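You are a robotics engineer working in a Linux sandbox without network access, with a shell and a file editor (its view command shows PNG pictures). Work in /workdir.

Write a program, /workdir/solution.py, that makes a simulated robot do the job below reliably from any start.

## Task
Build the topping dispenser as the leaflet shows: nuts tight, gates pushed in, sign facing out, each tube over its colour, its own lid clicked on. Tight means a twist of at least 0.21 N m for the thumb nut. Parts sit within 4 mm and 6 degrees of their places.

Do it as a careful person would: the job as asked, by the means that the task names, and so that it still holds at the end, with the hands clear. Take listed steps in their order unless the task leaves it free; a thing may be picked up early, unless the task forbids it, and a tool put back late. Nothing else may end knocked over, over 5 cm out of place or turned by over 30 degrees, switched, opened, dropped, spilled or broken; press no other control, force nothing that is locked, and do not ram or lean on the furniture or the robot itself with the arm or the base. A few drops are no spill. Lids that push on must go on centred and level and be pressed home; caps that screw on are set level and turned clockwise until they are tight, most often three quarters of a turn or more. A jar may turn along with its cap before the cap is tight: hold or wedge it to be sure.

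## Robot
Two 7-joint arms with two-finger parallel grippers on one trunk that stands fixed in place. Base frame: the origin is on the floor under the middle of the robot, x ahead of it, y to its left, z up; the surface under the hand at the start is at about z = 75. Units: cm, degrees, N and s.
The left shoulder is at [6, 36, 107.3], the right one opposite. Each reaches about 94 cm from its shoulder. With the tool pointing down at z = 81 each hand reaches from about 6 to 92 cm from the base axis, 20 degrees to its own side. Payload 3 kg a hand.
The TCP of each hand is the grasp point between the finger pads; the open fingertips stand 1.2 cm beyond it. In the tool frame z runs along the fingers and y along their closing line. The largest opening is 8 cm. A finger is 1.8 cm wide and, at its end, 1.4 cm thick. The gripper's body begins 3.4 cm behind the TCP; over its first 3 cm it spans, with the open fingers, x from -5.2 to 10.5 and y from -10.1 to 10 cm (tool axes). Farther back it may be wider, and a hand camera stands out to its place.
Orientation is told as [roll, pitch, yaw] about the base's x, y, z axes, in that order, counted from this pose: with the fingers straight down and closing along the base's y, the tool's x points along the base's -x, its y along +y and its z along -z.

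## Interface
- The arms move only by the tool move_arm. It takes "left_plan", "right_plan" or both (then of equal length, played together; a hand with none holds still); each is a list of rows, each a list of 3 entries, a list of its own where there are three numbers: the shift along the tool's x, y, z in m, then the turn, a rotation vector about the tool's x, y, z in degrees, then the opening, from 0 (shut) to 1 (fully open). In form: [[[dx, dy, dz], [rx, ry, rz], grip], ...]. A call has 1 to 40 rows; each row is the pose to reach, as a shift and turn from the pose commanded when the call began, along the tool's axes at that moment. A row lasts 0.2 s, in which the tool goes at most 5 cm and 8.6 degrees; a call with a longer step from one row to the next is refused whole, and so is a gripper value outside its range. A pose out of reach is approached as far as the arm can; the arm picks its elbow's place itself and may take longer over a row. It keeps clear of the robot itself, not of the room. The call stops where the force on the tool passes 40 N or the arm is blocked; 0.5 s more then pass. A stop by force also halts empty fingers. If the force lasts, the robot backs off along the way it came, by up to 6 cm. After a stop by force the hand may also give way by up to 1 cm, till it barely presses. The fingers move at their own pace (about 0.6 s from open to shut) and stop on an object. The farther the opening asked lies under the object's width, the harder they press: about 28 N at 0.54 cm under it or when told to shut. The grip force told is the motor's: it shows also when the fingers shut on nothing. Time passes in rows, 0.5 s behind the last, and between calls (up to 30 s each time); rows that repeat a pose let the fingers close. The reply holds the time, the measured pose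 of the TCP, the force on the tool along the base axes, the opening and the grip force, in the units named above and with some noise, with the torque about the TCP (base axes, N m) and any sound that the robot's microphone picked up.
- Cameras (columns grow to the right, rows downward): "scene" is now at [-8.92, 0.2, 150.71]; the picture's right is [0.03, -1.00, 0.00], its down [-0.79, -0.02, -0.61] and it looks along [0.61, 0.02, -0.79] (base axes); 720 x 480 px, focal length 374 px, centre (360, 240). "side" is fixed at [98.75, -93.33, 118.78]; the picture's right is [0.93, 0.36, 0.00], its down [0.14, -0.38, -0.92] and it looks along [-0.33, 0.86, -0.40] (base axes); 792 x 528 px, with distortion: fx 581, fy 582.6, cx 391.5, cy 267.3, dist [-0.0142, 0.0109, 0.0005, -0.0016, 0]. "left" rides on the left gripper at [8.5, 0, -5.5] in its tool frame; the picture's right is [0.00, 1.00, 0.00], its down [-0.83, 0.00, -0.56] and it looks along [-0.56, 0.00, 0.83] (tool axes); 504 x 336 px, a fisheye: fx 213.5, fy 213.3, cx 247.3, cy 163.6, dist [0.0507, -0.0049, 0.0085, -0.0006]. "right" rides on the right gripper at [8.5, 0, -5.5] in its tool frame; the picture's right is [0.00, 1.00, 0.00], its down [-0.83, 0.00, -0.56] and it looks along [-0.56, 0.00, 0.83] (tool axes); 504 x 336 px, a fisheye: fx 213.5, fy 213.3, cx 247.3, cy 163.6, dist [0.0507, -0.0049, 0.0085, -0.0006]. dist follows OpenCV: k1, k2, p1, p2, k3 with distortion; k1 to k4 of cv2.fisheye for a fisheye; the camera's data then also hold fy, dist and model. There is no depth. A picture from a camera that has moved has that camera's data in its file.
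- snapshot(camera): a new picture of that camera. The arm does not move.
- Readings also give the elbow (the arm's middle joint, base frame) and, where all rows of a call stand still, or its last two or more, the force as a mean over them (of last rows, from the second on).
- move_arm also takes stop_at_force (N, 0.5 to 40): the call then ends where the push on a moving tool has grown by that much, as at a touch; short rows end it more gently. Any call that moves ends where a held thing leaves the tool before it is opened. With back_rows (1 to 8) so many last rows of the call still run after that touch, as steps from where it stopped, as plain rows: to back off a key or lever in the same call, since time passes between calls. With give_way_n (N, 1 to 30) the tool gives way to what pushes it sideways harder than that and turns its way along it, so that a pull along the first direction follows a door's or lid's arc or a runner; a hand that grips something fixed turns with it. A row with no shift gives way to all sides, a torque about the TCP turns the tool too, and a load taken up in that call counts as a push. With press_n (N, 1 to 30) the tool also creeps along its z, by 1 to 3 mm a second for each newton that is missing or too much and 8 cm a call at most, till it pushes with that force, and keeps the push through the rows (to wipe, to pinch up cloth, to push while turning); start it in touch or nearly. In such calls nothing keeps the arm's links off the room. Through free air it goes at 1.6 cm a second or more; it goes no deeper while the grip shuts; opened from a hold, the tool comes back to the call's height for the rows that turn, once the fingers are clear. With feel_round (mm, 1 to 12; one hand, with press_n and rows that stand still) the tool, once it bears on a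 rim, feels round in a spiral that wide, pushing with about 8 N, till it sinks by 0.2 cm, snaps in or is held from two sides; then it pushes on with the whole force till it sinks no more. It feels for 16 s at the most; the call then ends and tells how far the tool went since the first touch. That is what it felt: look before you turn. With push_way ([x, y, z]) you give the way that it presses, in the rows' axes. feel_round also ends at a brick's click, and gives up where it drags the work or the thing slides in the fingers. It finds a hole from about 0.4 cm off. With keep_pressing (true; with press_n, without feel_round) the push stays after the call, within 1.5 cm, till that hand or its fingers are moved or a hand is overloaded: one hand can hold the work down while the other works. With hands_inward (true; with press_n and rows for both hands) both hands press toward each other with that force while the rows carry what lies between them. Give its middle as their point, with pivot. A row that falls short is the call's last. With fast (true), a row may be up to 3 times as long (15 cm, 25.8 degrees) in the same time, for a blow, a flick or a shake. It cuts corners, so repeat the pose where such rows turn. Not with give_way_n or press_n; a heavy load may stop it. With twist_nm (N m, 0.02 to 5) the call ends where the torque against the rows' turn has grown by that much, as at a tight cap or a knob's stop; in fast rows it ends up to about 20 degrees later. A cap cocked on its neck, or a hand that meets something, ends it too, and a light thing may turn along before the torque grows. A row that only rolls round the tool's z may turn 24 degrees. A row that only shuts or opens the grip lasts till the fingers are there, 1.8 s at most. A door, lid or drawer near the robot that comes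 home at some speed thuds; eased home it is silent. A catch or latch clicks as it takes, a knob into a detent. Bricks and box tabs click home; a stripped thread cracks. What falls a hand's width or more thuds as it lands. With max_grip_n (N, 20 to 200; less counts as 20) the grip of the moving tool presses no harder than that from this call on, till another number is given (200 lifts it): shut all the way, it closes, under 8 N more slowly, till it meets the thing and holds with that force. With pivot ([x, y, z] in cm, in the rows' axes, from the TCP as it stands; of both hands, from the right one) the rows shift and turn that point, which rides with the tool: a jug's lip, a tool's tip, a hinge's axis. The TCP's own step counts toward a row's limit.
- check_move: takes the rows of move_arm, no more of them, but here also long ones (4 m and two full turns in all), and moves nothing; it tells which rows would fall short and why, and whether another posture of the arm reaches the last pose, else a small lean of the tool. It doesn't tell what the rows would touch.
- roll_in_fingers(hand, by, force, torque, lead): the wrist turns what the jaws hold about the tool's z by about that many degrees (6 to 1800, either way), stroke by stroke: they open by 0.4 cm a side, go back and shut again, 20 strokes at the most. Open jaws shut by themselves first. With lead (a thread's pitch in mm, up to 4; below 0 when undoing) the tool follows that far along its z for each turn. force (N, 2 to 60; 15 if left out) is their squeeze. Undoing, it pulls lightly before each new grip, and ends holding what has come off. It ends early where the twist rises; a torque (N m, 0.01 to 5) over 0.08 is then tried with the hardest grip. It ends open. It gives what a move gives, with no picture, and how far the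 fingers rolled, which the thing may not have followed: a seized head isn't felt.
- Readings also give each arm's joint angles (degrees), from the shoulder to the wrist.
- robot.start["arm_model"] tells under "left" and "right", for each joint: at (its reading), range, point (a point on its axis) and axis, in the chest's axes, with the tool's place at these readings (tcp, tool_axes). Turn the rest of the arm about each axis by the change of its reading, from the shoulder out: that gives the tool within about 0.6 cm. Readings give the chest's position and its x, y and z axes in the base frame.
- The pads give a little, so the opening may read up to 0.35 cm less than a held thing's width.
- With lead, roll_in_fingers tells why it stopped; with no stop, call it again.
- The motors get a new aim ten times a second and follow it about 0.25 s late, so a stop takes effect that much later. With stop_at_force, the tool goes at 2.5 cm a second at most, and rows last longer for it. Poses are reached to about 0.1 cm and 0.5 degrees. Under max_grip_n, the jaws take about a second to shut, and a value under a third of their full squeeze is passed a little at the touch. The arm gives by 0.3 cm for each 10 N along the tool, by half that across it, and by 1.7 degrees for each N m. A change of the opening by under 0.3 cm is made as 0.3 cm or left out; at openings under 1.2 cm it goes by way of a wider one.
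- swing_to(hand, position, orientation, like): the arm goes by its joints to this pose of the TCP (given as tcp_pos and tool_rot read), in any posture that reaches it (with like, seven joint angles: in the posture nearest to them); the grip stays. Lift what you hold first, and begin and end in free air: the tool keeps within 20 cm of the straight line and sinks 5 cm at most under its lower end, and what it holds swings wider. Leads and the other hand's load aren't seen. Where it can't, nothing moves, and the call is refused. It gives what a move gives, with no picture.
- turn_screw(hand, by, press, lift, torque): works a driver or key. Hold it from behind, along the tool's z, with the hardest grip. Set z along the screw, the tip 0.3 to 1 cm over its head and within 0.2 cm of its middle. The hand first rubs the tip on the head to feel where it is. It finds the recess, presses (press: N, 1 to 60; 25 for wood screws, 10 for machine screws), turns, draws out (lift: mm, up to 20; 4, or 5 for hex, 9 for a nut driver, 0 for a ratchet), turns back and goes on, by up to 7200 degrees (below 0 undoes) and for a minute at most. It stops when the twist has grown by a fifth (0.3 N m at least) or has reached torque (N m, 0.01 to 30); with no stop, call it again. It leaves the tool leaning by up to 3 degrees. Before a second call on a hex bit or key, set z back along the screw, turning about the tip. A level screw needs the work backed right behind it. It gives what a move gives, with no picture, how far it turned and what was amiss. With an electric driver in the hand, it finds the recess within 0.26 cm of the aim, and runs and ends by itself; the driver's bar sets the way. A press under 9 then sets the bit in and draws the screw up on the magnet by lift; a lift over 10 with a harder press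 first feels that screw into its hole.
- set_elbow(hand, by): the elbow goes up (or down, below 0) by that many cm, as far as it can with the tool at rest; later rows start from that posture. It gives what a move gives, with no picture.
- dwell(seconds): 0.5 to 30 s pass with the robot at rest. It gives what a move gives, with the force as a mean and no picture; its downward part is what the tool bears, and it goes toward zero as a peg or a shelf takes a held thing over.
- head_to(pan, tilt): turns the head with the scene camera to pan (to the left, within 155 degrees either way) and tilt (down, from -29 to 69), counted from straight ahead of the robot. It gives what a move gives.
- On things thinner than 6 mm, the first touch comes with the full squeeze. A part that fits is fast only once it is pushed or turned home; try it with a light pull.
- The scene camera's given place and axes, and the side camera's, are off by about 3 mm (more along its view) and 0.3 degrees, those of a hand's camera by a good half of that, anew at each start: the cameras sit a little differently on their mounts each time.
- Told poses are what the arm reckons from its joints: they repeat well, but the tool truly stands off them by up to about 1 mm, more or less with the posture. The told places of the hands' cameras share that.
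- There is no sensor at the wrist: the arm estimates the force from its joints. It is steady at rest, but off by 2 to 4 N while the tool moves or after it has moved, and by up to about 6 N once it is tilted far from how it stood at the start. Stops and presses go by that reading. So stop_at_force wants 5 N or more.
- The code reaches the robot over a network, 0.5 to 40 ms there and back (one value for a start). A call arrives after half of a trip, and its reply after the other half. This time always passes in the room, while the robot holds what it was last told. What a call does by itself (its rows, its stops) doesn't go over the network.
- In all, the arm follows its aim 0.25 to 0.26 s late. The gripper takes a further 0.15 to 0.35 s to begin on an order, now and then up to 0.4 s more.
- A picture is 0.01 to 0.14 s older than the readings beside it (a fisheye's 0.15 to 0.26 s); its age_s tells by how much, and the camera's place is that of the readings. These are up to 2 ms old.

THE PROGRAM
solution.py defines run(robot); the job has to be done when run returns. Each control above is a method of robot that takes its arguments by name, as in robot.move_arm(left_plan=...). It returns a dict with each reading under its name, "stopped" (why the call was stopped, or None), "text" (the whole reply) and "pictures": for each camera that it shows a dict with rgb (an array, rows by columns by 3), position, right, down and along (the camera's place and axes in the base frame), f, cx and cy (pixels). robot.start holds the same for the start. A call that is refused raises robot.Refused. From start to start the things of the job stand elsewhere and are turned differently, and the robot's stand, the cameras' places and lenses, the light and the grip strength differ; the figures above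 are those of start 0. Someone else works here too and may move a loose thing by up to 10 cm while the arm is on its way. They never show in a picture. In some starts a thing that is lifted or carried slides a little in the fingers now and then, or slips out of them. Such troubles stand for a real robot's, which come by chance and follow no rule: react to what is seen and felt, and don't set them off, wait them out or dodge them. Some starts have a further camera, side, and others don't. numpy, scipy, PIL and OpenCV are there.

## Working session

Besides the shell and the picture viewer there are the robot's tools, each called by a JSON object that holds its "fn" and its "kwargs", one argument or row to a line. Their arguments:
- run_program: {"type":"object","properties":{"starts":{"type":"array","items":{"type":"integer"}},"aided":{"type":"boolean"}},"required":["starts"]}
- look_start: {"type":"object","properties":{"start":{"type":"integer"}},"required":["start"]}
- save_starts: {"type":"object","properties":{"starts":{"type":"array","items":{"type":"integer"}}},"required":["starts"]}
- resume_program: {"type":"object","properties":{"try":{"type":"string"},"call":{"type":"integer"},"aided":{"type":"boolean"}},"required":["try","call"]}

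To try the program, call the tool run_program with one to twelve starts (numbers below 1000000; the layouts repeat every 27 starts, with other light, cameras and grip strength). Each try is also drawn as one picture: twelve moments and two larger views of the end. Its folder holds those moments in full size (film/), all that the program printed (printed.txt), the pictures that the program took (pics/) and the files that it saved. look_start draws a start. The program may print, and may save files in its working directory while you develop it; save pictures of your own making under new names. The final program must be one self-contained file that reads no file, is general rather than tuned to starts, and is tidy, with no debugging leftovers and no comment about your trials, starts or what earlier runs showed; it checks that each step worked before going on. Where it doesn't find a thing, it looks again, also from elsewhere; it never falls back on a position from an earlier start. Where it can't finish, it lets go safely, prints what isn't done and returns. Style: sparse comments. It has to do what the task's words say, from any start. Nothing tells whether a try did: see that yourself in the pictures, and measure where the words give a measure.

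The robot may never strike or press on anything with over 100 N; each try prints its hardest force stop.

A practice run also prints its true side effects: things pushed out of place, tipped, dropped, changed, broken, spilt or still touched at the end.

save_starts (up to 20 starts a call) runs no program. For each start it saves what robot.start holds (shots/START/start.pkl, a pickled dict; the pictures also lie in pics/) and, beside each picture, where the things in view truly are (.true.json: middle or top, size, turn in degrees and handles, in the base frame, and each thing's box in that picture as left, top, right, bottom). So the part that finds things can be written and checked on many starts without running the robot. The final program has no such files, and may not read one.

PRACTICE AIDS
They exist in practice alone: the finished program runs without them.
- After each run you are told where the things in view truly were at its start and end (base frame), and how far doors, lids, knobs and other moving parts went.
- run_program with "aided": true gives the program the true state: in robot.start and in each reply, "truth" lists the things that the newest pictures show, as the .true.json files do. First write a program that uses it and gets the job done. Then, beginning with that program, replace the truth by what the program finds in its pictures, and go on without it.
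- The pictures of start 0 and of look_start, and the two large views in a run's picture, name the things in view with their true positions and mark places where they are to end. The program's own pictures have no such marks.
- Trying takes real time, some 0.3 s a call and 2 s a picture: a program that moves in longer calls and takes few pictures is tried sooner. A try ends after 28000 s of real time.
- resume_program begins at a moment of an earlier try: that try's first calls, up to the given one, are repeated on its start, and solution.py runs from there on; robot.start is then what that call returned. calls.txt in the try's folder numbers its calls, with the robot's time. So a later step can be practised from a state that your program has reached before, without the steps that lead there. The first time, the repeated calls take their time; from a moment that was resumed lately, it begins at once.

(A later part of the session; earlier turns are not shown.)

```bash
cd /workdir && cat src/60_plan.py
```

```text
# ---------------------------------------------------------------- planning

PITCHES = [0] + [side * angle for angle in (10, 15, 20, 30, 38, 45, 60, 75, 90, 120, 135, 150) for side in SIDES]
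FURNITURE = (LEAFLET, EASEL_FOOT, RACK, HOLDER, SIGN)
IN_CLIPS = shift(0, CLIP_Y, BASE_TOP)
SIGN_SPAN, SIGN_LEAN, SIGN_SPLAY = 14.15, 23, 6
POST_GRIP_Z, POST_WIDTH, FRICTION_RADIUS = 8.9, 1.8, 13.6


@dataclass
class Seat:
    """Where a part belongs on its parent, how deep it goes in along which of its axes, and how much of that is stiff."""
    parent: Thing
    offset: np.ndarray
    depth: float
    stiff: float = 0.0
    axis: tuple = (0, 0, -1)

    def pose(self, short=0.0):
        return self.parent.pose @ self.offset @ shift(*-short * np.array(self.axis))

    @property
    def way(self):
        return self.pose()[:3, :3] @ self.axis


@dataclass
class Grasp:
    """A way to bring a part to a goal: take is the tool in the part's frame, hold the part in the tool's."""
    cost: float
    hand: Hand
    grip: Grip
    take: np.ndarray
    hold: np.ndarray
    goal: np.ndarray


class Site:
    """A pose in which a part is taken or put, with the best tool pose there for each way of holding it."""

    def __init__(self, rig, thing, pose, most_lean=50, ignored=()):
        self.rig, self.part, self.most_lean = rig, Thing(thing.kind, pose), most_lean
        self.things, self.tall = rig.bench.others(thing, *rig.bench.riders(thing), *ignored), [rig.bench.wall, rig.bench.the(LEAFLET)]
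        self.stance = lru_cache(maxsize=None)(self.stance)

    def strain(self, hand, tool):
        if lean_of(tool) > self.most_lean + 3:
            return np.inf
        joints, slack = hand.posture(tool)[:2]
        if slack < 0.4 or (slack := min(slack, hand.slack(raised(tool, 12)))) < 0.4:
            return np.inf
        failures = sum(np.less(apart(pose, tool), (3, 25)).all() for pose in hand.failures)
        return ((lean_of(tool) / 20) ** 2 + 1.5 / (slack + 0.5) + abs(joints[6]) / 400 + 3 * failures
                + max(-hand.side * tool[1, 3], 0) / 20)

    def crowding(self, hand, tool, gap):
        own = hand.balls(tool, gap)
        if over_table(own) < 0.1 or self.rig.rooms(own, [self.part])[0] < 0.1:
            return np.inf
        rooms = self.rig.rooms(own, self.things)
        other = self.rig.other(hand)
        if rooms.min() < 0.35 or self.rig.arms_apart({hand: raised(tool, 12), other: other.rest}) < 3:
            return np.inf
        above = np.vstack([coarse(own) + (0, 0, height, 0) for height in range(0, 26, 3)])
        approach = self.rig.rooms(above, self.tall).min()
        return np.inf if approach < 0.2 else (np.maximum(2 - rooms, 0) ** 2).sum() + (3 - approach) ** 2 / 2

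    def stance(self, hand, grip, yaw, pitch):
        hold = pointing_down(grip.centre, yaw, pitch)
        tools = [self.part.pose @ symmetry @ hold for symmetry in self.part.kind.symmetries]
        best = np.inf, None
        for strain, k in sorted((self.strain(hand, tool), k) for k, tool in enumerate(tools)):
            if strain >= best[0]:
                break
            cost = strain + self.crowding(hand, tools[k], grip.width + grip.play)
            if cost < best[0]:
                best = cost, tools[k]
        return best

    def open(self):
        return any(self.stance(hand, grip, yaw, pitch)[1] is not None for pitch in PITCHES
                   for grip in self.part.kind.grips for hand in self.rig.hands for yaw in grip.yaws)


def post_of(stand, side):
    return apply(stand, (side * POST_X, ROW_Y, POST_GRIP_Z))


def swivelled(pose, pivot, angle):
    return shift(*pivot) @ turn(z=angle) @ shift(*-pivot) @ pose


def towed(stand, side, goal):
    """The stand's poses as one post is drawn straight to where it is in the goal."""
    way, poses = post_of(goal, side) - post_of(stand, side), [stand]
    count = int(np.linalg.norm(way)) + 1
    for _ in range(count):
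        post = post_of(poses[-1], side)
        lever = (post - poses[-1][:3, 3]) * (1, 1, 0)
        spin = np.cross(lever, way / count)[2] / (FRICTION_RADIUS ** 2 + lever @ lever)
        poses.append(shift(*way / count) @ swivelled(poses[-1], post, np.degrees(spin)))
    return poses


def swung(stand, side, goal):
    """The stand's poses as one post is led round the other till the stand is turned like the goal."""
    angle = wrapped(yaw_of(goal) - yaw_of(stand))
    return [swivelled(stand, post_of(stand, -side), part) for part in np.linspace(0, angle, int(abs(angle) / 2) + 2)]


class Planner:
    """Chooses grasps, stopovers and the stand's place. It moves nothing."""

    def __init__(self, rig):
        self.rig, self.bench = rig, rig.bench

    def site(self, thing, pose=None, most_lean=50):
        return Site(self.rig, thing, thing.pose if pose is None else pose, most_lean)

    def grasp(self, source, target):
        best = None
        for pitch, grip, hand in itertools.product(PITCHES, source.part.kind.grips, self.rig.hands):
            if abs(abs(pitch) - tilt_of(target.part.pose)) > target.most_lean + 3:
                continue
            for yaw in grip.yaws:
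                bound = (best.cost if best else 1000) - grip.cost
                if ((abs(pitch) - tilt_of(target.part.pose)) / 20) ** 2 < bound:
                    first, take = source.stance(hand, grip, yaw, pitch)
                    second, put = target.stance(hand, grip, yaw, pitch) if first < bound else (np.inf, None)
                    if first + second < bound:
                        best = Grasp(first + second + grip.cost, hand, grip, inverse(source.part.pose) @ take,
                                     inverse(put) @ target.part.pose, target.part.pose)
        return best

    def resting_places(self, thing, rest, near, reserved=(), yaw_step=30):
        kind = thing.kind
        things = [self.bench.wall, *self.bench.others(thing), *reserved]
        for point in self.bench.free_spots(thing, near, reserved):
            for yaw in range(0, max(kind.period, 1) if tilt_of(rest) < 1 else 360, yaw_step):
                pose = shift(*point) @ turn(z=yaw) @ rest
                skin = apply(pose, thinned(kind.shape.skin, 150))
                if on_table(self.bench.table, skin, 2) and self.rig.rooms(balls(skin, 0.01), things).min() > 1.5:
                    yield pose

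    def stopover(self, thing, target=None, reserved=()):
        """A move to a place on the table from which the target is in reach, or at least to a less tipped pose."""
        source, kind = self.site(thing), thing.kind
        near = [thing.centre, target.part.centre if target else (55, thing.centre[1], TABLE_Z)]
        leaning = [turn(*angle * unit(np.cross(thing.pose[2, :3], UP))) for angle in kind.rights_itself]
        ways = [way for way in (*leaning, *kind.tipped) if tilt_of(way) < tilt_of(thing.pose) - 20]
        for rest in [np.eye(4), *map(kind.resting, ways)]:
            options = []
            for pose in itertools.islice(self.resting_places(thing, rest, near, reserved), 400):
                site = self.site(thing, pose)
                first = self.grasp(source, site)
                second = first and (self.grasp(site, target) if target and tilt_of(rest) < 1 else first)
                if second:
                    options.append((first.cost + second.cost + 0.1 * len(options), first))
                if len(options) == 6:
                    break
            if options:
                return min(options, key=lambda option: option[0])[1]
        return None

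    def parking(self, hand):
        """A free place on the table for a hand's load as it is held."""
        thing = hand.load
        rests = [np.eye(4), *map(thing.kind.resting, thing.kind.tipped)]
        for rest in sorted(rests, key=lambda rest: lean_of(rest @ inverse(hand.hold))):
            for pose in itertools.islice(self.resting_places(thing, rest, [thing.centre]), 400):
                for symmetry in thing.kind.symmetries:
                    site, tool = self.site(thing, pose @ symmetry), pose @ symmetry @ inverse(hand.hold)
                    if site.strain(hand, tool) < np.inf and site.crowding(hand, raised(tool, 0.3), hand.gap + 1) < 5:
                        return pose @ symmetry
        raise Trouble(f"there is no place to put the {thing.kind.name} down")

    def crowders(self, thing):
        """The fewest loose neighbours that have to go before a thing can be taken."""
        loose = [other for other in self.bench.others(thing) if other.kind in SMALL and not other.parent]
        near = sorted(loose, key=lambda other: np.linalg.norm(other.centre - thing.centre) - other.kind.shape.radius)
        groups = (group for count in range(4) for group in itertools.combinations(near[:5], count))
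        return next((group for group in groups if Site(self.rig, thing, thing.pose, 50, group).open()), ())

    def sign_team(self, stand, wider=0.0):
        """The tools in the sign's frame as the backs of two open fingers press on its ends, clear of the bridge."""
        ends = {hand: hand.side * np.sign(stand[1, 0]) for hand in self.rig.hands}
        return {hand: pointing_down((end * (SIGN_SPAN + wider), -1.25, 2.75), 90 - end * SIGN_SPLAY, -SIGN_LEAN)
                for hand, end in ends.items()}

    def stand_slack(self, stand):
        """The least reach that the arms have to spare in the steps, with the stand in this pose."""
        slack = min(hand.slack(raised(stand @ IN_CLIPS @ offset, height))
                    for hand, offset in self.sign_team(stand).items() for height in (0, 8))
        for x, z in itertools.product((-POST_X, 0, POST_X), (4, 30)):
            if slack > 0:
                tool = pointing_down(apply(stand, (x, 0, z)))
                slack = min(slack, max(hand.slack(tool) for hand in self.rig.hands) - 2)
        return slack

    def roomy(self, stand, room):
        tools = {hand: stand @ IN_CLIPS @ offset for hand, offset in self.sign_team(stand).items()}
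        own = np.vstack([hand.balls(tool, FULLY_OPEN) for hand, tool in tools.items()])
        things = [self.bench.wall, *self.bench.every(LEAFLET, RACK)]
        turning = np.vstack([circle(*post_of(stand, side) + 7 * UP, 10.8, 2)[:, :3] for side in SIDES])
        return (self.rig.rooms(np.vstack([own, balls(turning, 0.1)]), things).min() > room
                and self.rig.arms_apart(tools) > 1 + room)

    def post_grip(self, poses, side):
        """A hand and its path that lead a post through the stand's poses, closing along the way."""
        posts = np.array([post_of(pose, side) for pose in poses])
        headings = [np.degrees(np.arctan2(y, x)) for x, y, _ in np.gradient(posts, axis=0)]
        things = [self.bench.wall, *self.bench.every(*FURNITURE, TUBE)]
        for pitch, hand, yaw in itertools.product((0, -15, 15, -30, 30), self.rig.hands, (-90, 90)):
            path = [pointing_down(post, heading + yaw, pitch) for post, heading in zip(posts, headings)]
            checked = path[::3] + [path[-1], raised(path[0], 8), raised(path[-1], 8)]
            if (all(hand.slack(tool) > 0.8 for tool in checked)
                    and all(self.rig.rooms(hand.balls(tool, 4), things).min() > 0.8 for tool in checked)):
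                return hand, path
        return None, None

    def in_the_way(self, poses, margin=1.5):
        things = self.bench.others(self.bench.the(STAND))
        skins = [thing.surface(int(12 * thing.kind.shape.radius)) for thing in things]
        points, base = np.vstack(skins), STAND.shape.solids[0]
        room = np.min([base.distance(apply(inverse(pose), points) * (1, 1, 0)) for pose in poses[::-3]], axis=0)
        owners = np.repeat(np.arange(len(things)), list(map(len, skins)))
        before = base.distance(apply(inverse(poses[0]), points) * (1, 1, 0))
        return [things[k] for k in np.unique(owners[room < np.minimum(margin, before - 0.2)])]

    def stand_move(self):
        """The post to draw first, the goal, the poses on the way and the parts to clear, for the easiest move."""
        stand = self.bench.the(STAND).pose

        def length(goal):
            return sum(np.linalg.norm(post_of(goal, side) - post_of(stand, side)) for side in SIDES)

        goals = [shift(x, y, stand[2, 3]) @ turn(z=side * 90 + yaw) for x in np.arange(48, 77, 1.5)
                 for y in range(-24, 25, 2) for side in SIDES for yaw in range(-30, 31, 10)]
        least, best = np.inf, None
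        for goal in sorted(goals, key=length):
            if length(goal) >= least:
                break
            if self.stand_slack(goal) < 2 or not self.roomy(goal, 1.5):
                continue
            for side in SIDES:
                first = towed(stand, side, goal)
                second = swung(first[-1], -side, goal)
                blocking = self.in_the_way(first + second)
                cost = length(goal) + sum(np.inf if thing.kind in FURNITURE else 5 + 2 * thing.kind.shape.radius
                                          for thing in blocking)
                if cost < least and self.post_grip(first, side)[0] and self.post_grip(second, -side)[0]:
                    least, best = cost, (side, goal, first + second, blocking)
        if best is None:
            raise Trouble("there is no place for the stand")
        return best

    def sign_in_reach(self, sign, pose, margin=1.2):
        """Whether both hands can take the sign in this pose and bring it over the clips."""
        stand = self.bench.the(STAND).pose
        team, things = self.sign_team(stand), [self.bench.wall, *self.bench.others(*self.bench.every(SIGN, HOLDER))]
        tools = {hand: pose @ offset for hand, offset in self.sign_team(stand, 1).items()}
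        return (all(hand.slack(raised(tool, height)) > margin for hand, tool in tools.items() for height in (0, 6))
                and all(self.rig.rooms(hand.balls(tool, FULLY_OPEN), things).min() > margin for hand, tool in tools.items())
                and self.rig.arms_apart(tools) > 1.5 + margin
                and self.rig.route(team, raised(pose, 2), raised(stand @ IN_CLIPS, 3), sign) is not None)

    def holder_move(self, holder, sign):
        """A move of the holder that brings the sign within reach of both hands."""
        source = self.site(holder, most_lean=20)
        for pose in self.resting_places(holder, np.eye(4), [holder.centre], yaw_step=15):
            if self.sign_in_reach(sign, pose @ IN_HOLDER) and (grasp := self.grasp(source, self.site(holder, pose))):
                return grasp
        return None
```

```bash
cd /workdir && cat src/70_handle.py
```

```text
# ---------------------------------------------------------------- handling parts

SURVEY = [(x, pitch, ys) for x, pitch in ((70, 0), (60, 15), (41, 20)) for ys in ((38, -12), (12, -38))]
NUT_TORQUE = 0.3
IN_HAND = (0.1, 0.03, 0, 0, 0, 0)
SUNK = (0, 0.03, 0.3, 0, 4, 0)
SLID = (0.3, 0.03, 0.3, 1, 4, 0.5)
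IN_PLACE = (0.12, 0.12, 0, 0, 0, 1)
FIXED = (0.001, 0.001, 0, 0, 0, 0)
ASKEW = (0.3, 0.3, 0.2, 3, 3, 3)


class Worker:
    """Looks at parts, takes them, puts them down and fits them."""

    def __init__(self, robot):
        self.rig = Rig(robot)
        self.bench = self.planner = None

    def tour(self, height=107):
        """Takes pictures of the whole table with both hands, from above everything."""
        rig, views = self.rig, {hand: [] for hand in self.rig.hands}
        for hand in rig.hands:
            hand.opening = FULLY_OPEN
        rig.play({hand: between(hand.pose, raised(hand.pose, 108 - hand.pose[2, 3]), 3, 7) for hand in rig.hands})
        for x, pitch, ys in SURVEY:
            goals = {hand: pointing_down((x, y, height), 0, pitch) for hand, y in zip(rig.hands, ys)}
            rig.play({hand: between(hand.pose, goal, 3.5, 7) + [goal] for hand, goal in goals.items()})
            for hand in rig.hands:
                views[hand].append(rig.look(hand))
        return views

    def refit(self, thing, views, sigma=ON_TABLE, least=POSSIBLE):
        """Refines a thing's pose, but not its height, and tells whether it was seen where it is expected."""
        seen = examine(thing.kind, thing.pose, views, self.bench.others(thing), sigma, reach=15, starts=100)
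        log("  refit", thing.kind.name, P(seen.pose), difference(thing.pose, seen.pose), seen.score)  #DEV
        if seen.score < least:
            return False
        self.bench.relocate(thing, seen.pose)
        thing.score = seen.score
        return True

    def look_round(self, hand, point):
        """Views of a point from some sides."""
        views, hand.opening = [], FULLY_OPEN
        self.rig.make_ready(hand)
        for yaw in (0, -70, 70):
            out = unit((point - hand.shoulder) * (1, 1, 0))
            heading = np.degrees(np.arctan2(out[1], out[0])) + yaw
            for back, pitch, height in itertools.product((0, 6, -8, 12, -16, 20), (0, 20), (20, 33)):
                pose = pointing_down((*(point - back * out)[:2], TABLE_Z + height), heading, pitch)
                own = hand.balls(pose, FULLY_OPEN)
                if (hand.slack(pose) > 1 and self.rig.rooms(own, [self.bench.wall, *self.bench.things]).min() > 2
                        and self.rig.route({hand: np.eye(4)}, hand.pose, pose)):
                    self.rig.travel(hand, pose)
                    views.append(self.rig.look(hand))
                    break
        return views

    def nearer_hand(self, point):
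        return self.rig.hands[int(point[1] < 0)]

    def find_again(self, thing):
        """Searches for a thing from round its last place, then from all over the table, and looks closely at it."""
        bench, views = self.bench, []
        known = bench.others(thing, *bench.riders(thing))

        def search_near(centre, reach):
            views.extend(self.look_round(self.nearer_hand(centre), centre))
            reach += thing.kind.shape.radius
            return bench.search([thing.kind], views, known, (centre[:2] - reach, centre[:2] + reach))

        found = search_near(thing.centre, 25)
        if not found or found[0].score < SURE:
            for hand in self.rig.hands:
                self.rig.park(hand)
            views += sum(self.tour().values(), [])
            found = bench.search([thing.kind], views, known)
        if found and np.linalg.norm(found[0].centre - thing.centre) > 12:
            found = search_near(found[0].centre, 5)
        log("  found again", thing.kind.name, [(P(each.pose), round(each.score, 2)) for each in found])  #DEV
        if not found:
            raise Trouble(f"the {thing.kind.name} can't be found")
        bench.relocate(thing, found[0].pose)

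    def measure_stand(self, *hands):
        stand = self.bench.the(STAND)
        views = [view for hand in hands for view in self.look_round(hand, stand.centre)]
        if not self.refit(stand, views, least=SEEN):
            self.find_again(stand)
        for bridge in self.bench.every(BRIDGE):
            if bridge.parent:
                self.refit(bridge, views, IN_PLACE)

    def confirm(self, thing, hand):
        """Looks at a thing from where the hand is. Tells whether it is still about where it was."""
        before, view = thing.pose, self.rig.look(hand)
        for other in self.bench.others(thing):
            if other.kind in SMALL and not other.parent and np.linalg.norm(other.centre - thing.centre) < 13:
                self.refit(other, [view], least=SURE)
        if not self.refit(thing, [view], least=SEEN):
            self.find_again(thing)
            return False
        distance, angle = apart(before, thing.pose)
        return distance < 0.8 and (angle < 6 or not thing.kind.period)

    def take(self, thing, plan):
        """Takes a thing by the grasp that plan() gives, following it if it has been moved."""
        rig = self.rig
        for _ in range(4):
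            grasp = plan()
            if grasp is None:
                raise Trouble(f"there is no way to take the {thing.kind.name}")
            hand, tool = grasp.hand, thing.pose @ grasp.take
            log(" take", thing.kind.name, P(thing.pose), hand.name, grasp.grip, "lean %.0f" % lean_of(tool), grasp.cost)  #DEV
            tips = over_table(hand.balls(tool, grasp.grip.width)) + TABLE_Z
            hover = thing.surface()[:, 2].max() + 2.2 - tips
            rig.make_ready(hand)
            hand.opening = FULLY_OPEN
            rig.travel(hand, raised(tool, max(hover + 5, TABLE_Z + 12 - tips)))
            if self.confirm(thing, hand):
                rig.move(hand, raised(thing.pose @ grasp.take, hover), 1.5)
                if self.confirm(thing, hand):
                    break
        else:
            raise Trouble(f"the {thing.kind.name} can't be made out")
        tool = thing.pose @ grasp.take
        rig.set_jaws(hand, grasp.grip.width + grasp.grip.play)
        rig.move(hand, raised(tool, hover - 1.5))
        if rig.move(hand, tool, 0.35, stop_at_force=6) and apart(hand.pose, tool)[0] > 0.25:
            raise Trouble(f"the fingers met something over the {thing.kind.name}")
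        rig.settle_at(hand, tool)
        rig.set_jaws(hand, 0, GENTLE if thing.kind in SMALL else FIRM)
        log("  gripped", hand.gap, hand.reading("grasp_force"), hand.reading("contact_force"), difference(tool, hand.pose))  #DEV
        if not -min(0.5, 0.8 * grasp.grip.width) < hand.gap - grasp.grip.width < 0.3:
            rig.set_jaws(hand, max(hand.gap + 0.6, grasp.grip.width + grasp.grip.play))
            raise Trouble(f"the {thing.kind.name} wasn't gripped well")
        hand.load, hand.hold, hand.grip = thing, grasp.hold, grasp.grip
        rig.move(hand, raised(tool, 2), 0.6)
        return grasp

    def check_hold(self, hand, view):
        """Measures how the load lies in the fingers."""
        options = []
        for sigma, reach, doubt in ((IN_HAND, 6, 0), (SUNK, 24, 0.1), (SLID, 24, 0.17)):
            hold, score = fit(hand.load.kind.shape, hand.hold, [view.in_tool_frame()], sigma, (), reach,
                              inverse(hand.hold)[:3, 3], 12 * reach)
            options.append((score - (doubt or min(apart(hand.hold, hold)[0] ** 2 * 4, 0.12)), hold))
        hold = max(options, key=lambda option: option[0])[1]
        log("  hold", difference(hand.hold, options[0][1])[:2], options[0][0], *([] if hold is options[0][1] else [x for s, h in options[1:] for x in ("SLID", difference(hand.hold, h), s)]), "gap", hand.gap)  #DEV
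        hand.hold, hand.load.pose = hold, hand.pose @ hold

    def release(self, hand):
        hand.load = None
        self.rig.set_jaws(hand, hand.gap + 0.2 + min(hand.grip.play, 1))
        self.rig.move(hand, raised(hand.pose, 4), 0.8)

    def put_down(self, hand, goal):
        rig, thing = self.rig, hand.load
        rig.travel(hand, raised(goal @ inverse(hand.hold), 3))
        self.check_hold(hand, rig.look(hand))
        tool = goal @ inverse(hand.hold)
        if not rig.move(hand, raised(tool, 0.4), 0.4, stop_at_force=6):
            rig.move(hand, raised(tool, -0.1), 0.15, stop_at_force=6)
        if hand.pose[2, 3] > tool[2, 3] + 0.8:
            raise Trouble(f"something is in the way under the {thing.kind.name}")
        self.release(hand)
        if tilt_of(goal) < 40:
            goal = shift(*goal[:2, 3], TABLE_Z) @ turn(z=yaw_of(goal))
        self.bench.relocate(thing, goal)

    def relay(self, thing, plan):
        grasp = self.take(thing, plan)
        self.put_down(grasp.hand, grasp.goal)

    def clear_away(self, thing, reserved):
        self.make_room(thing, reserved)
        self.relay(thing, lambda: self.planner.stopover(thing, reserved=reserved))

    def make_room(self, thing, reserved=()):
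        reserved = [*reserved, Thing(ELBOW_ROOM, shift(*thing.centre))]
        for other in self.planner.crowders(thing):
            self.relay(other, lambda: self.planner.stopover(other, reserved=reserved))

    def aim(self, hand, seat):
        """Brings the load to the mouth of its seat, looking at both on the way."""
        rig, views = self.rig, []
        for go, height in ((rig.travel, 6), (rig.move, 1.5)):
            go(hand, raised(seat.pose(seat.depth + 1.5) @ inverse(hand.hold), height))
            views.append(rig.look(hand))
            self.check_hold(hand, views[-1])
            if not self.refit(seat.parent, views, FIXED if seat.parent.kind is STAND else IN_PLACE, FAINT):
                raise Trouble(f"the {seat.parent.kind.name} isn't where it was")
        rig.move(hand, seat.pose(seat.depth + 0.8) @ inverse(hand.hold), 0.5, max_grip_n=FIRM)
        rig.settle_at(hand, seat.pose(seat.depth + 0.4) @ inverse(hand.hold),
                      apply(hand.hold, hand.load.kind.leads), seat.way)

    def shortfall(self, hand, seat):
        return (seat.pose() - hand.load.pose)[:3, 3] @ seat.way

    def slide_in(self, hand, seat):
        """Pushes the load into its seat, feeling round where it catches, and lets go."""
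        rig = self.rig
        for _ in range(3):
            self.aim(hand, seat)
            rig.move(hand, seat.pose(-0.3) @ inverse(hand.hold), 0.15, stop_at_force=7)
            log("  short", self.shortfall(hand, seat))  #DEV
            if self.shortfall(hand, seat) > seat.stiff + 0.2:
                before = hand.pose  #DEV
                rig.play({hand: [hand.pose] * 3}, press_n=10, feel_round=3,
                         push_way=(seat.way @ hand.pose[:3, :3]).tolist())
                log("  felt", self.shortfall(hand, seat), difference(np.eye(4), inverse(before) @ hand.pose))  #DEV
            short = self.shortfall(hand, seat)
            if short < seat.stiff + 0.2:
                return self.release(hand)
            rig.move(hand, shift(*seat.way * (short - seat.depth - 1.5)) @ hand.pose, 0.4)
        raise Trouble(f"the {hand.load.kind.name} doesn't go home")

    def tighten(self, hand, nut):
        rig = self.rig
        tool = pointing_down(apply(nut.pose, (0, 0, 2.65)), yaw_of(hand.pose) + 180)
        hand.opening = 4.6
        rig.move(hand, raised(tool, 2.5), 1)
        rig.settle_at(hand, tool)
        for _ in range(5):
            reply = rig.call("roll_in_fingers", hand=hand.name, by=1800, force=20, torque=NUT_TORQUE, lead=1.25)
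            hand.opening = hand.gap
            rig.move(hand, hand.pose @ turn(z=hand.side * np.clip(hand.reading("joint angles")[6] + 45, -90, 90)))
            if "torque asked for" in (reply["stopped"] or ""):
                rig.move(hand, raised(hand.pose, 9), 1.5)
                rig.straighten(hand, tool[:3, 3] + 9 * UP)
                return self.measure_stand(hand)
            rig.call("set_elbow", hand=hand.name, by=15)
        raise Trouble("the thumb nut doesn't get tight")

    def click(self, hand, lid):
        """Presses a lid home with the shut fingers."""
        rig = self.rig
        tool = pointing_down(apply(lid.pose, (0, 0, 1.4 + 1.2)), yaw_of(hand.pose) + 180)
        rig.set_jaws(hand, 0)
        rig.settle_at(hand, raised(tool, 1.5))
        rig.move(hand, raised(tool, -1.5), 0.1, stop_at_force=30)
        log("  pressed", (hand.pose - tool)[:3, 3])  #DEV
        rig.move(hand, raised(tool, 3), 0.5)
        rig.set_jaws(hand, FULLY_OPEN)

    def install(self, things, seat, fasten=None):
        """Fits the handiest of some like parts and returns it."""
        planner = self.planner

        def target(thing):
            return planner.site(thing, seat.pose(), 20)

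        def direct(thing):
            return planner.grasp(planner.site(thing), target(thing))

        grasps = {thing: direct(thing) for thing in things}
        thing = min(things, key=lambda each: grasps[each].cost if grasps[each] else np.inf)
        if not grasps[thing]:
            self.make_room(thing)
            for _ in range(3):
                if not direct(thing):
                    self.relay(thing, lambda: planner.stopover(thing, target(thing)))
        hand = self.take(thing, lambda: direct(thing)).hand
        self.slide_in(hand, seat)
        thing.pose, thing.parent = seat.pose(), seat.parent
        if fasten:
            fasten(hand, thing)
        seen = examine(thing.kind, thing.pose, [self.rig.look(hand)], self.bench.others(thing), ASKEW, reach=15, starts=100)
        log("  seated", difference(thing.pose, seen.pose), seen.score)  #DEV
        return thing

    def recover(self):
        """Frees the hands after a trouble. What they still hold is put down."""
        rig = self.rig
        for hand in rig.hands:
            thing = hand.load
            if thing and abs(hand.gap - hand.grip.width) < 0.65 * hand.grip.width:
                self.put_down(hand, self.planner.parking(hand))
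            else:
                if thing:
                    hand.load = None
                    self.bench.relocate(thing, raised(thing.pose, TABLE_Z - thing.surface()[:, 2].min()))
                    hand.opening = FULLY_OPEN
                    rig.move(hand, raised(hand.pose, max(TABLE_Z + 18 - hand.pose[2, 3], 1)), 1)
                    self.find_again(thing)
                elif hand.opening == 0:
                    rig.set_jaws(hand, hand.gap + 1)
```

```bash
cd /workdir && cat src/90_run.py src/45_bench.py; cat dev/harness.py build.py
```

```text
# ---------------------------------------------------------------- the leaflet's steps

class Builder(Worker):
    def __init__(self, robot):
        super().__init__(robot)
        self.fitted, self.holder_home = {}, None

    def survey(self):
        tour = self.tour()
        for hand, views in tour.items():
            align_with_fingertips(views)
            hand.mount = inverse(views[0].tool) @ views[0].pose
            hand.grey = np.median([view.grey for view in views], axis=0)
            for view in views:
                view.grey = hand.grey
        views = sum(tour.values(), [])
        bench = Bench(views)
        bench.things += bench.search(LARGE + SMALL, views, bench.things)
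        self.bench = self.rig.bench = bench
        self.planner = Planner(self.rig)
        holder = bench.the(HOLDER)
        bench.things.append(Thing(SIGN, holder.pose @ IN_HOLDER, parent=holder))
        for hand, own in tour.items():
            own += self.look_round(hand, bench.the(STAND).centre + (0, 10 * hand.side, 0))
        views = sum(tour.values(), [])
        for thing in bench.every(*LARGE, *SMALL):
            self.refit(thing, views)
        calibrate(list(tour.values()), bench.things)
        for hand, own in tour.items():
            log("mount", difference(np.eye(4), inverse(hand.mount) @ inverse(own[0].tool) @ own[0].pose), len(own))  #DEV
            hand.mount = inverse(own[0].tool) @ own[0].pose
        tubes = sorted(bench.every(TUBE), key=lambda tube: pinkness(tube, views, bench.things))
        for tube, flavour in zip(tubes, ("green", "brown", "pink")):
            tube.flavour = flavour

    def draw_post(self, side, course, goal):
        """Slides the stand over the table by one of its posts."""
        rig, stand = self.rig, self.bench.the(STAND)
        for _ in range(3):
            poses = course(stand.pose, side, goal)
            if np.linalg.norm(post_of(poses[-1], side) - post_of(stand.pose, side)) < 0.5:
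                return
            hand, path = self.planner.post_grip(poses, side)
            if not hand or self.planner.in_the_way(poses, 0.5):
                return
            rig.make_ready(hand)
            hand.opening = FULLY_OPEN
            rig.travel(hand, raised(path[0], 9))
            if self.confirm(stand, hand):
                rig.set_jaws(hand, 4)
                if rig.move(hand, path[0], 0.5, stop_at_force=8) and apart(hand.pose, path[0])[0] > 0.5:
                    raise Trouble("the fingers met something beside the post")
                rig.set_jaws(hand, 0)
                log("  draw", course.__name__, hand.name, P(stand.pose), P(poses[-1]), hand.gap)  #DEV
                if abs(hand.gap - POST_WIDTH) < 0.5:
                    rig.play({hand: path + path[-1:]})
                    self.bench.relocate(stand, poses[-1])
                rig.set_jaws(hand, 4)
                rig.move(hand, raised(hand.pose, 6), 1)
                return self.measure_stand(hand)

    def place_stand(self):
        """Brings the stand to where both hands will reach its front, clearing its way first."""
        stand, planner = self.bench.the(STAND), self.planner
        for _ in range(5):
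            if planner.stand_slack(stand.pose) > 0.8 and planner.roomy(stand.pose, 0.5):
                return
            side, goal, poses, blocking = planner.stand_move()
            log(" stand", P(stand.pose), side, P(goal), [thing.kind.name for thing in blocking])  #DEV
            for thing in blocking:
                self.clear_away(thing, [Thing(STAND, pose) for pose in poses[::-3]])
            self.draw_post(side, towed, goal)
            self.draw_post(-side, swung, goal)
        raise Trouble("the stand doesn't come within reach")

    def read_sign(self, sign, holder):
        """Measures where the sign stands and which way it faces."""
        views = self.look_round(self.nearer_hand(sign.centre), sign.centre)
        if not self.refit(holder, views):
            self.find_again(holder)
        blockers = self.bench.blockers(sign)
        labels = [colourfulness(holder.pose @ turn(z=yaw) @ IN_HOLDER, views, blockers) for yaw in (0, 180)]
        log("  labels", labels)  #DEV
        if labels[1] > labels[0]:
            self.bench.relocate(holder, holder.pose @ turn(z=180))

    def clamp_sign(self, sign, stand):
        """Takes the sign between both hands, as one hand round it would not fit under the bridge."""
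        rig, wide = self.rig, self.planner.sign_team(stand.pose, 1)
        for hand in rig.hands:
            hand.opening = FULLY_OPEN
            rig.park(hand)
        for hand in rig.hands:
            rig.travel(hand, raised(sign.pose @ wide[hand], 4))
        if not self.refit(sign, [rig.look(hand) for hand in rig.hands], FIXED):
            raise Trouble("the sign isn't where it was")
        if rig.carry(wide, between(raised(sign.pose, 4), sign.pose, 0.4, 5), stop_at_force=8):
            raise Trouble("the fingers met something beside the sign")
        slack = self.squeeze(wide, sign)
        for wider in (0.5, 0.2, 0, -0.1, -0.2):
            team = self.planner.sign_team(stand.pose, wider)
            rig.carry(team, [sign.pose] * 3)
            log("  squeeze", wider, self.squeeze(team, sign) - slack, [hand.gap for hand in team])  #DEV
            if wider <= 0 and self.squeeze(team, sign) - slack > 6:
                return team
        rig.carry(wide, [sign.pose] * 2)
        raise Trouble("the sign isn't between the fingers")

    def squeeze(self, team, sign):
        return np.mean([np.sign(offset[0, 3]) * hand.reading("contact_force") @ sign.pose[:3, 0]
                        for hand, offset in team.items()])

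    def lower_sign(self, team, sign, goal):
        """Carries the sign to a slot and tries round its mouth till it goes in."""
        rig = self.rig
        path = rig.route(team, raised(sign.pose, 2), raised(goal, 3), sign)
        if path is None:
            return False
        rig.carry(team, between(sign.pose, raised(sign.pose, 2), 0.4, 5) + path)
        sign.pose = path[-1]  #DEV
        [rig.look(hand) for hand in team]  #DEV
        for x, y, yaw in sorted(itertools.product((0, 1, -1), repeat=3), key=np.count_nonzero):
            aim = goal @ shift(0.14 * x, 0.14 * y) @ turn(z=0.7 * yaw)
            rig.carry(team, [raised(aim, 1.6)] * 3)
            rig.carry(team, between(raised(aim, 1.6), aim, 0.12, 5), stop_at_force=5)
            short = max(hand.pose[2, 3] - (aim @ offset)[2, 3] for hand, offset in team.items())
            sign.pose = raised(aim, short)
            log("  sign", x, y, yaw, short, self.squeeze(team, sign), [hand.reading("contact_force") for hand in team])  #DEV
            if short < 0.4:
                return True
        return False

    def fit_sign(self):
        rig, planner = self.rig, self.planner
        sign, holder, stand = map(self.bench.the, (SIGN, HOLDER, STAND))
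        self.measure_stand(*rig.hands)
        self.read_sign(sign, holder)
        if not planner.sign_in_reach(sign, sign.pose, 0.4):
            self.holder_home = holder.pose if self.holder_home is None else self.holder_home
            self.relay(holder, lambda: planner.holder_move(holder, sign))
            self.read_sign(sign, holder)
        team = self.clamp_sign(sign, stand)
        fitted = self.lower_sign(team, sign, stand.pose @ IN_CLIPS)
        if not fitted:
            self.lower_sign(team, sign, holder.pose @ IN_HOLDER)
        wide = planner.sign_team(stand.pose, 1)
        rig.carry(wide, [sign.pose] * 3 + between(sign.pose, sign.pose @ shift(0, -0.5, 5), 0.7, 5))
        views = [rig.look(hand) for hand in team]
        if not fitted:
            raise Trouble("the sign doesn't go into its clips")
        sign.pose, sign.parent = stand.pose @ IN_CLIPS, stand
        seen = examine(SIGN, sign.pose, views, self.bench.others(sign), ASKEW, reach=15, starts=100)
        log("  seated", difference(sign.pose, seen.pose), seen.score)  #DEV

    def return_holder(self):
        holder, planner = self.bench.the(HOLDER), self.planner
        if self.holder_home is not None:
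            self.relay(holder, lambda: planner.grasp(planner.site(holder), planner.site(holder, self.holder_home)))

    def fit(self, kind, place, parent, offset, depth, fasten=None, **options):
        parent = self.bench.the(STAND) if parent is STAND else self.fitted[parent]
        loose = [thing for thing in self.bench.every(kind)
                 if not thing.parent and thing.flavour in (None, FLAVOURS[place + 1])]
        self.fitted[kind, place] = self.install(loose, Seat(parent, shift(*offset), depth, **options), fasten)

    def steps(self):
        def step(kind, *arguments, **options):
            return kind.name, partial(self.fit, kind, *arguments, **options)

        return [("finding the parts", self.survey), ("stand", self.place_stand),
                step(TRAY, 0, STAND, (0, ROW_Y, BASE_TOP), 0.4),
                *[step(CUP, k, (TRAY, 0), (k * PITCH, 0, TRAY_FLOOR), 0.5) for k in COLUMNS],
                step(BRIDGE, 0, STAND, (0, ROW_Y, POST_TOP), 2.3),
                *[step(NUT, k, (BRIDGE, 0), (k * POST_X, 0, 1.2), 1.1, self.tighten, stiff=1.1) for k in SIDES],
                *[step(VALVE, k, (BRIDGE, 0), (k * PITCH, 0, -1), 2.2) for k in COLUMNS],
                *[step(GATE, k, (VALVE, k), (0, -0.65, 2.72), 5.03, axis=(0, 1, 0)) for k in COLUMNS],
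                *[step(TUBE, k, (VALVE, k), (0, 0, 4.04), 1.46) for k in COLUMNS],
                *[step(LIDS[k + 1], k, (TUBE, k), (0, 0, 8.1), 1.1, self.click, stiff=0.6) for k in COLUMNS],
                ("sign", self.fit_sign), ("putting the sign's holder back", self.return_holder)]

    def build(self):
        for name, step in self.steps():
            if skip(self, name): continue  #DEV
            for attempt in range(3):
                try:
                    step()
                    break
                except Trouble as trouble:
                    log("TROUBLE", trouble)  #DEV
                    self.recover()
            else:
                return


def run(robot):
    Builder(robot).build()


LARGE = (STAND, RACK, BRIDGE, HOLDER, TRAY)
SMALL = (*LIDS, *(TUBE, GATE, CUP, VALVE) * 3, NUT, NUT)
SURE, SEEN, POSSIBLE, FAINT = 0.42, 0.3, 0.22, 0.15


class Bench:
    """What stands where on the table."""

    def __init__(self, views):
        sweep = Sweep(views, (15, -95), (118, 95))
        self.table = Thing(TABLE, sweep.proposals(TABLE, np.eye(4), 1, yaws=(-20, 20))[0][1])
        rim = apply(self.table.pose, TABLE.shape.skin)[:, :2]
        self.area = rim.min(0) - 2, rim.max(0) + 2
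        sweep = Sweep(views, *self.area)
        leaflet = max(candidates(LEAFLET, [LEAFLET_LEAN], sweep, [], self.table, 8), key=lambda thing: thing.score)
        ends = [self.table.pose @ turn(z=yaw) @ shift(y=TABLE_HALF[1]) for yaw in (0, 180)]
        self.things = [leaflet, Thing(EASEL_FOOT, leaflet.pose @ inverse(LEAFLET_LEAN))]
        self.wall = Thing(WALL, min(ends, key=lambda end: self.clutter(end, views)))

    def clutter(self, end, views):
        """How much is to be seen beyond an end of the table. A wall shows nothing."""
        x, z = np.meshgrid(spread(-38, 38, 0.5), spread(11, 20, 3))
        points = apply(end, np.dstack([x, 0 * x, z]))
        changes = []
        for view in views:
            pixels = view.project(points)
            seen = view.covers(pixels, 8) & view.unhidden(points.reshape(-1, 3), self.blockers()).reshape(x.shape)
            seen = cv2.erode(seen.astype(np.uint8), np.ones((1, 9), np.uint8)) > 0
            changes.extend(np.abs(np.diff(view.tones(pixels).mean(2)))[seen[:, 1:]] > 0.08)
        return np.mean(changes)

    def blockers(self, *ignored):
        return [(thing.kind.shape, thing.pose) for thing in self.others(*ignored)]

    def others(self, *ignored):
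        return [thing for thing in self.things if thing not in ignored]

    def every(self, *kinds):
        return [thing for thing in self.things if thing.kind in kinds]

    def the(self, kind):
        return self.every(kind)[0]

    def riders(self, thing):
        direct = [other for other in self.things if other.parent is thing]
        return direct + [rider for other in direct for rider in self.riders(other)]

    def relocate(self, thing, pose):
        change = pose @ inverse(thing.pose)
        for rider in self.riders(thing):
            rider.pose = change @ rider.pose
        thing.pose = pose

    def search(self, wanted, views, known, area=None):
        """Looks for the wanted kinds (with repeats) between the known things. Returns what it found."""
        area, wanted, count, known = area or self.area, list(wanted), len(known), list(known)

        def gather(kinds, sweep, tipped=False):
            return [thing for kind in dict.fromkeys(kinds) for thing in candidates(
                kind, [np.eye(4), *map(kind.resting, kind.tipped * tipped)], sweep, known, self.table,
                2 + 2 * wanted.count(kind))]

        sweep = Sweep(views, *area, [thing for thing in known if thing.kind not in (RACK, HOLDER)])
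        for kind in [kind for kind in LARGE if kind in wanted]:
            accept(gather([kind], sweep), wanted, known, POSSIBLE)
        racked = [thing for rack in known if rack.kind is RACK for thing in in_rack(set(wanted), rack, sweep, known)]
        for tipped, least in ((False, SURE), (True, POSSIBLE)):
            if wanted:
                sweep = Sweep(views, *area, known)
                accept(racked + gather(wanted, sweep, tipped), wanted, known, least)
        for thing in known[count:]:
            sunk = thing.surface()[:, 2].min() - TABLE_Z
            thing.pose = raised(thing.pose, (RACK_FLOOR if thing in racked else 0) - sunk)
        return known[count:]

    def free_spots(self, thing, near, reserved=()):
        """Places on the table for a thing, first the roomy ones that lie near the given points."""
        marks = [spread(6 - half, half - 6, 3) for half in TABLE_HALF]
        points = apply(self.table.pose, list(itertools.product(*marks, [0])))
        room = np.min([other.distance(points + 0.3 * UP) for other in [self.wall, *self.others(thing), *reserved]], 0)
        room -= min(thing.kind.shape.radius, 5)
        cost = np.maximum(6 - room, 0) ** 2 + sum(np.linalg.norm(points - point, axis=1) for point in near) / 3
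        return [points[k] for k in np.argsort(cost) if room[k] > 0.5]


# ---- practice harness
import time, pickle, traceback
cv2.setNumThreads(1)
np.set_printoptions(suppress=True, linewidth=200, precision=2)
KINDS = {k.name: k for k in list(globals().values()) + LIDS if isinstance(k, Kind)}
_S = dict(file=None, t0=time.time(), calls=0, pics=0, quiet=False)
def log(*a):
    if _S['quiet']: return
    text = ' '.join('%.2f' % x if isinstance(x, (float, np.floating)) else str(x) for x in a)
    if _S['file'] is None: print(text)
    else: print('[%d %ds]' % (_S['calls'], time.time() - _S['t0']), text, file=_S['file'], flush=True)
def P(pose): return '(%.2f %.2f %.2f|%.1f t%.1f)' % (*pose[:3, 3], yaw_of(pose), tilt_of(pose))
def dump(bench):
    if _S['file']:
        pickle.dump([(t.kind.name, t.pose, t.score, t.flavour) for t in [bench.table, bench.wall] + bench.things], open('bench_%04d.pkl' % _S['calls'], 'wb'))
def undump(rows):
    b = Bench.__new__(Bench); b.table, b.wall, *b.things = [Thing(KINDS[r[0]], np.array(r[1]), *r[2:4]) for r in rows]; return b
def overlay(v, things, s=2, box=None, gamma=.8):
    im = cv2.resize(np.clip(255 * (v.rgb[..., ::-1] / 255) ** gamma, 0, 255).astype('u1'), None, fx=s, fy=s, interpolation=cv2.INTER_CUBIC)
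    v = copy.copy(v); v.carried = []
    for t in things:
        m = Matches(v, t.kind.shape, t.pose, 4, [(u.kind.shape, u.pose) for u in things if u is not t])
        tr = m.trust() / m.weight
        for p, w in zip(m.pixels, tr): cv2.circle(im, tuple(np.round((p + .5) * s - .5).astype(int).tolist()), 1 if s > 1 else 0, (0, 255, 0) if w > .4 else (0, 0, 255), -1)
    return im if box is None else im[box[1] * s:box[3] * s, box[0] * s:box[2] * s]
_call, _look = Rig.call, Rig.look
def _flush(rig):
    last = _S.pop('view', None)
    if last and _S['file']:
        n, v, hand, gap = last
        with open('views.pkl', 'ab') as f:
            pickle.dump(dict(call=n, pic=_S['pics'], hand=hand.name, tool=v.tool, mount=inverse(v.tool) @ v.pose, gap=gap, grey=v.grey,
                things=[(t.kind.name, t.pose, t.score, t.flavour) for t in [rig.bench.table, rig.bench.wall] + rig.bench.things] if rig.bench else None), f)
def _logged(self, control, **a):
    _flush(self)
    r = _call(self, control, **a); _S['calls'] += 1
    extra = [l for l in r['text'].split('\n') if l and not l.startswith(('left_', 'right_', 'chest', 'head', 'clock'))]
    opts = {k: v for k, v in a.items() if not k.endswith('_plan')}
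    if control != 'snapshot' and (r['stopped'] or opts):
        h = a.get('hand') or ('left' if 'left_plan' in a else 'right')
        log('   ', control, {k: np.round(v, 2).tolist() if isinstance(v, (list, float)) else v for k, v in opts.items()}, h, self.reply[h + '_tcp_pos'], 'F', self.reply[h + '_contact_force'], 'T', self.reply[h + '_ft_torque'], 'gap', self.reply[h + '_finger_gap'], ' | '.join(extra)[:400])
    elif any('sound' in l.lower() or 'heard' in l.lower() for l in extra): log('   ', control, ' | '.join(extra)[:300])
    return r
def _looked(self, hand):
    v = _look(self, hand); _S['pics'] += 1; _S['view'] = (_S['calls'], v, hand, hand.gap); return v
Rig.call, Rig.look = _logged, _looked
_run = run
def run(robot):
    _S['file'] = open('log.txt', 'w'); _S['t0'] = time.time(); _S['calls'] = _S['pics'] = 0
    st = globals().get('RESUME')
    if st:
        _S['calls'] = st['calls']; fake = dict(right=[1, 0, 0], down=[0, 1, 0], along=[0, 0, 1], position=[0, 0, 0])
        robot.start.update(pictures=dict(left=fake, right=fake), arm_model=dict(left=st['hands'][0][3], right=st['hands'][1][3]))
    try: (globals().get('practice') or _run)(robot)
    except Exception: log(traceback.format_exc()); print(traceback.format_exc()[-250:])
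    log('end; cpu', time.process_time())

def _state(b):
    T = [b.bench.table, b.bench.wall] + b.bench.things
    return dict(step=_S['step'], calls=_S['calls'], reply={k: v for k, v in b.rig.reply.items() if k.startswith(('left_', 'right_', 'chest'))}, things=[(t.kind.name, t.pose, t.score, t.flavour, T.index(t.parent) if t.parent else None) for t in T], area=b.bench.area,
        fitted={(k.name, p): T.index(t) for (k, p), t in b.fitted.items()}, hands=[(h.mount, h.grey, h.opening, h.model) for h in b.rig.hands],
        rest={k: v for k, v in vars(b).items() if isinstance(v, np.ndarray)})
def restore(b, st):
    b.bench = b.rig.bench = undump(st['things']); b.bench.area = st['area']; b.planner = Planner(b.rig)
    T = [b.bench.table, b.bench.wall] + b.bench.things
    for t, r in zip(T, st['things']): t.parent = T[r[4]] if r[4] else None
    b.fitted = {(KINDS[k], p): T[i] for (k, p), i in st['fitted'].items()}
    for h, r in zip(b.rig.hands, st['hands']): h.mount, h.grey, h.opening, h.model = r
    vars(b).update(st['rest'])
def skip(b, name):
    _S['step'] = _S.get('step', -1) + 1
    st = globals().get('RESUME')
    if st and _S['step'] < st['step'] or _S['step'] > globals().get('LAST', 99): return True
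    if st and _S['step'] == st['step']: restore(b, st)
    log('STEP', _S['step'], name)
    if b.bench: pickle.dump(_state(b), open('state_%02d.pkl' % _S['step'], 'wb'))
    return False
"""python build.py [final] [extra.py]: concatenates src/*.py; lines ending in #DEV are kept only in practice builds."""
import sys,glob,re
final='final' in sys.argv
text=''.join(open(f).read() for f in sorted(glob.glob('/workdir/src/[0-9]*.py')))
if final: text=''.join(l for l in text.splitlines(True) if not l.rstrip().endswith('#DEV'))
else:
    text='import os\nos.environ.update(OPENBLAS_NUM_THREADS="1", OMP_NUM_THREADS="1")\n'+text
    text+=open('/workdir/dev/harness.py').read()
    for f in sys.argv[1:]: text+='RESUME = pickle.loads(%r)\n'%open(f,'rb').read() if f.endswith('.pkl') else 'LAST = %s\n'%f if f.isdigit() else open(f).read()
compile(text,'solution.py','exec'); open('/workdir/solution.py','w').write(text); print(len(text.splitlines()),'lines')
```

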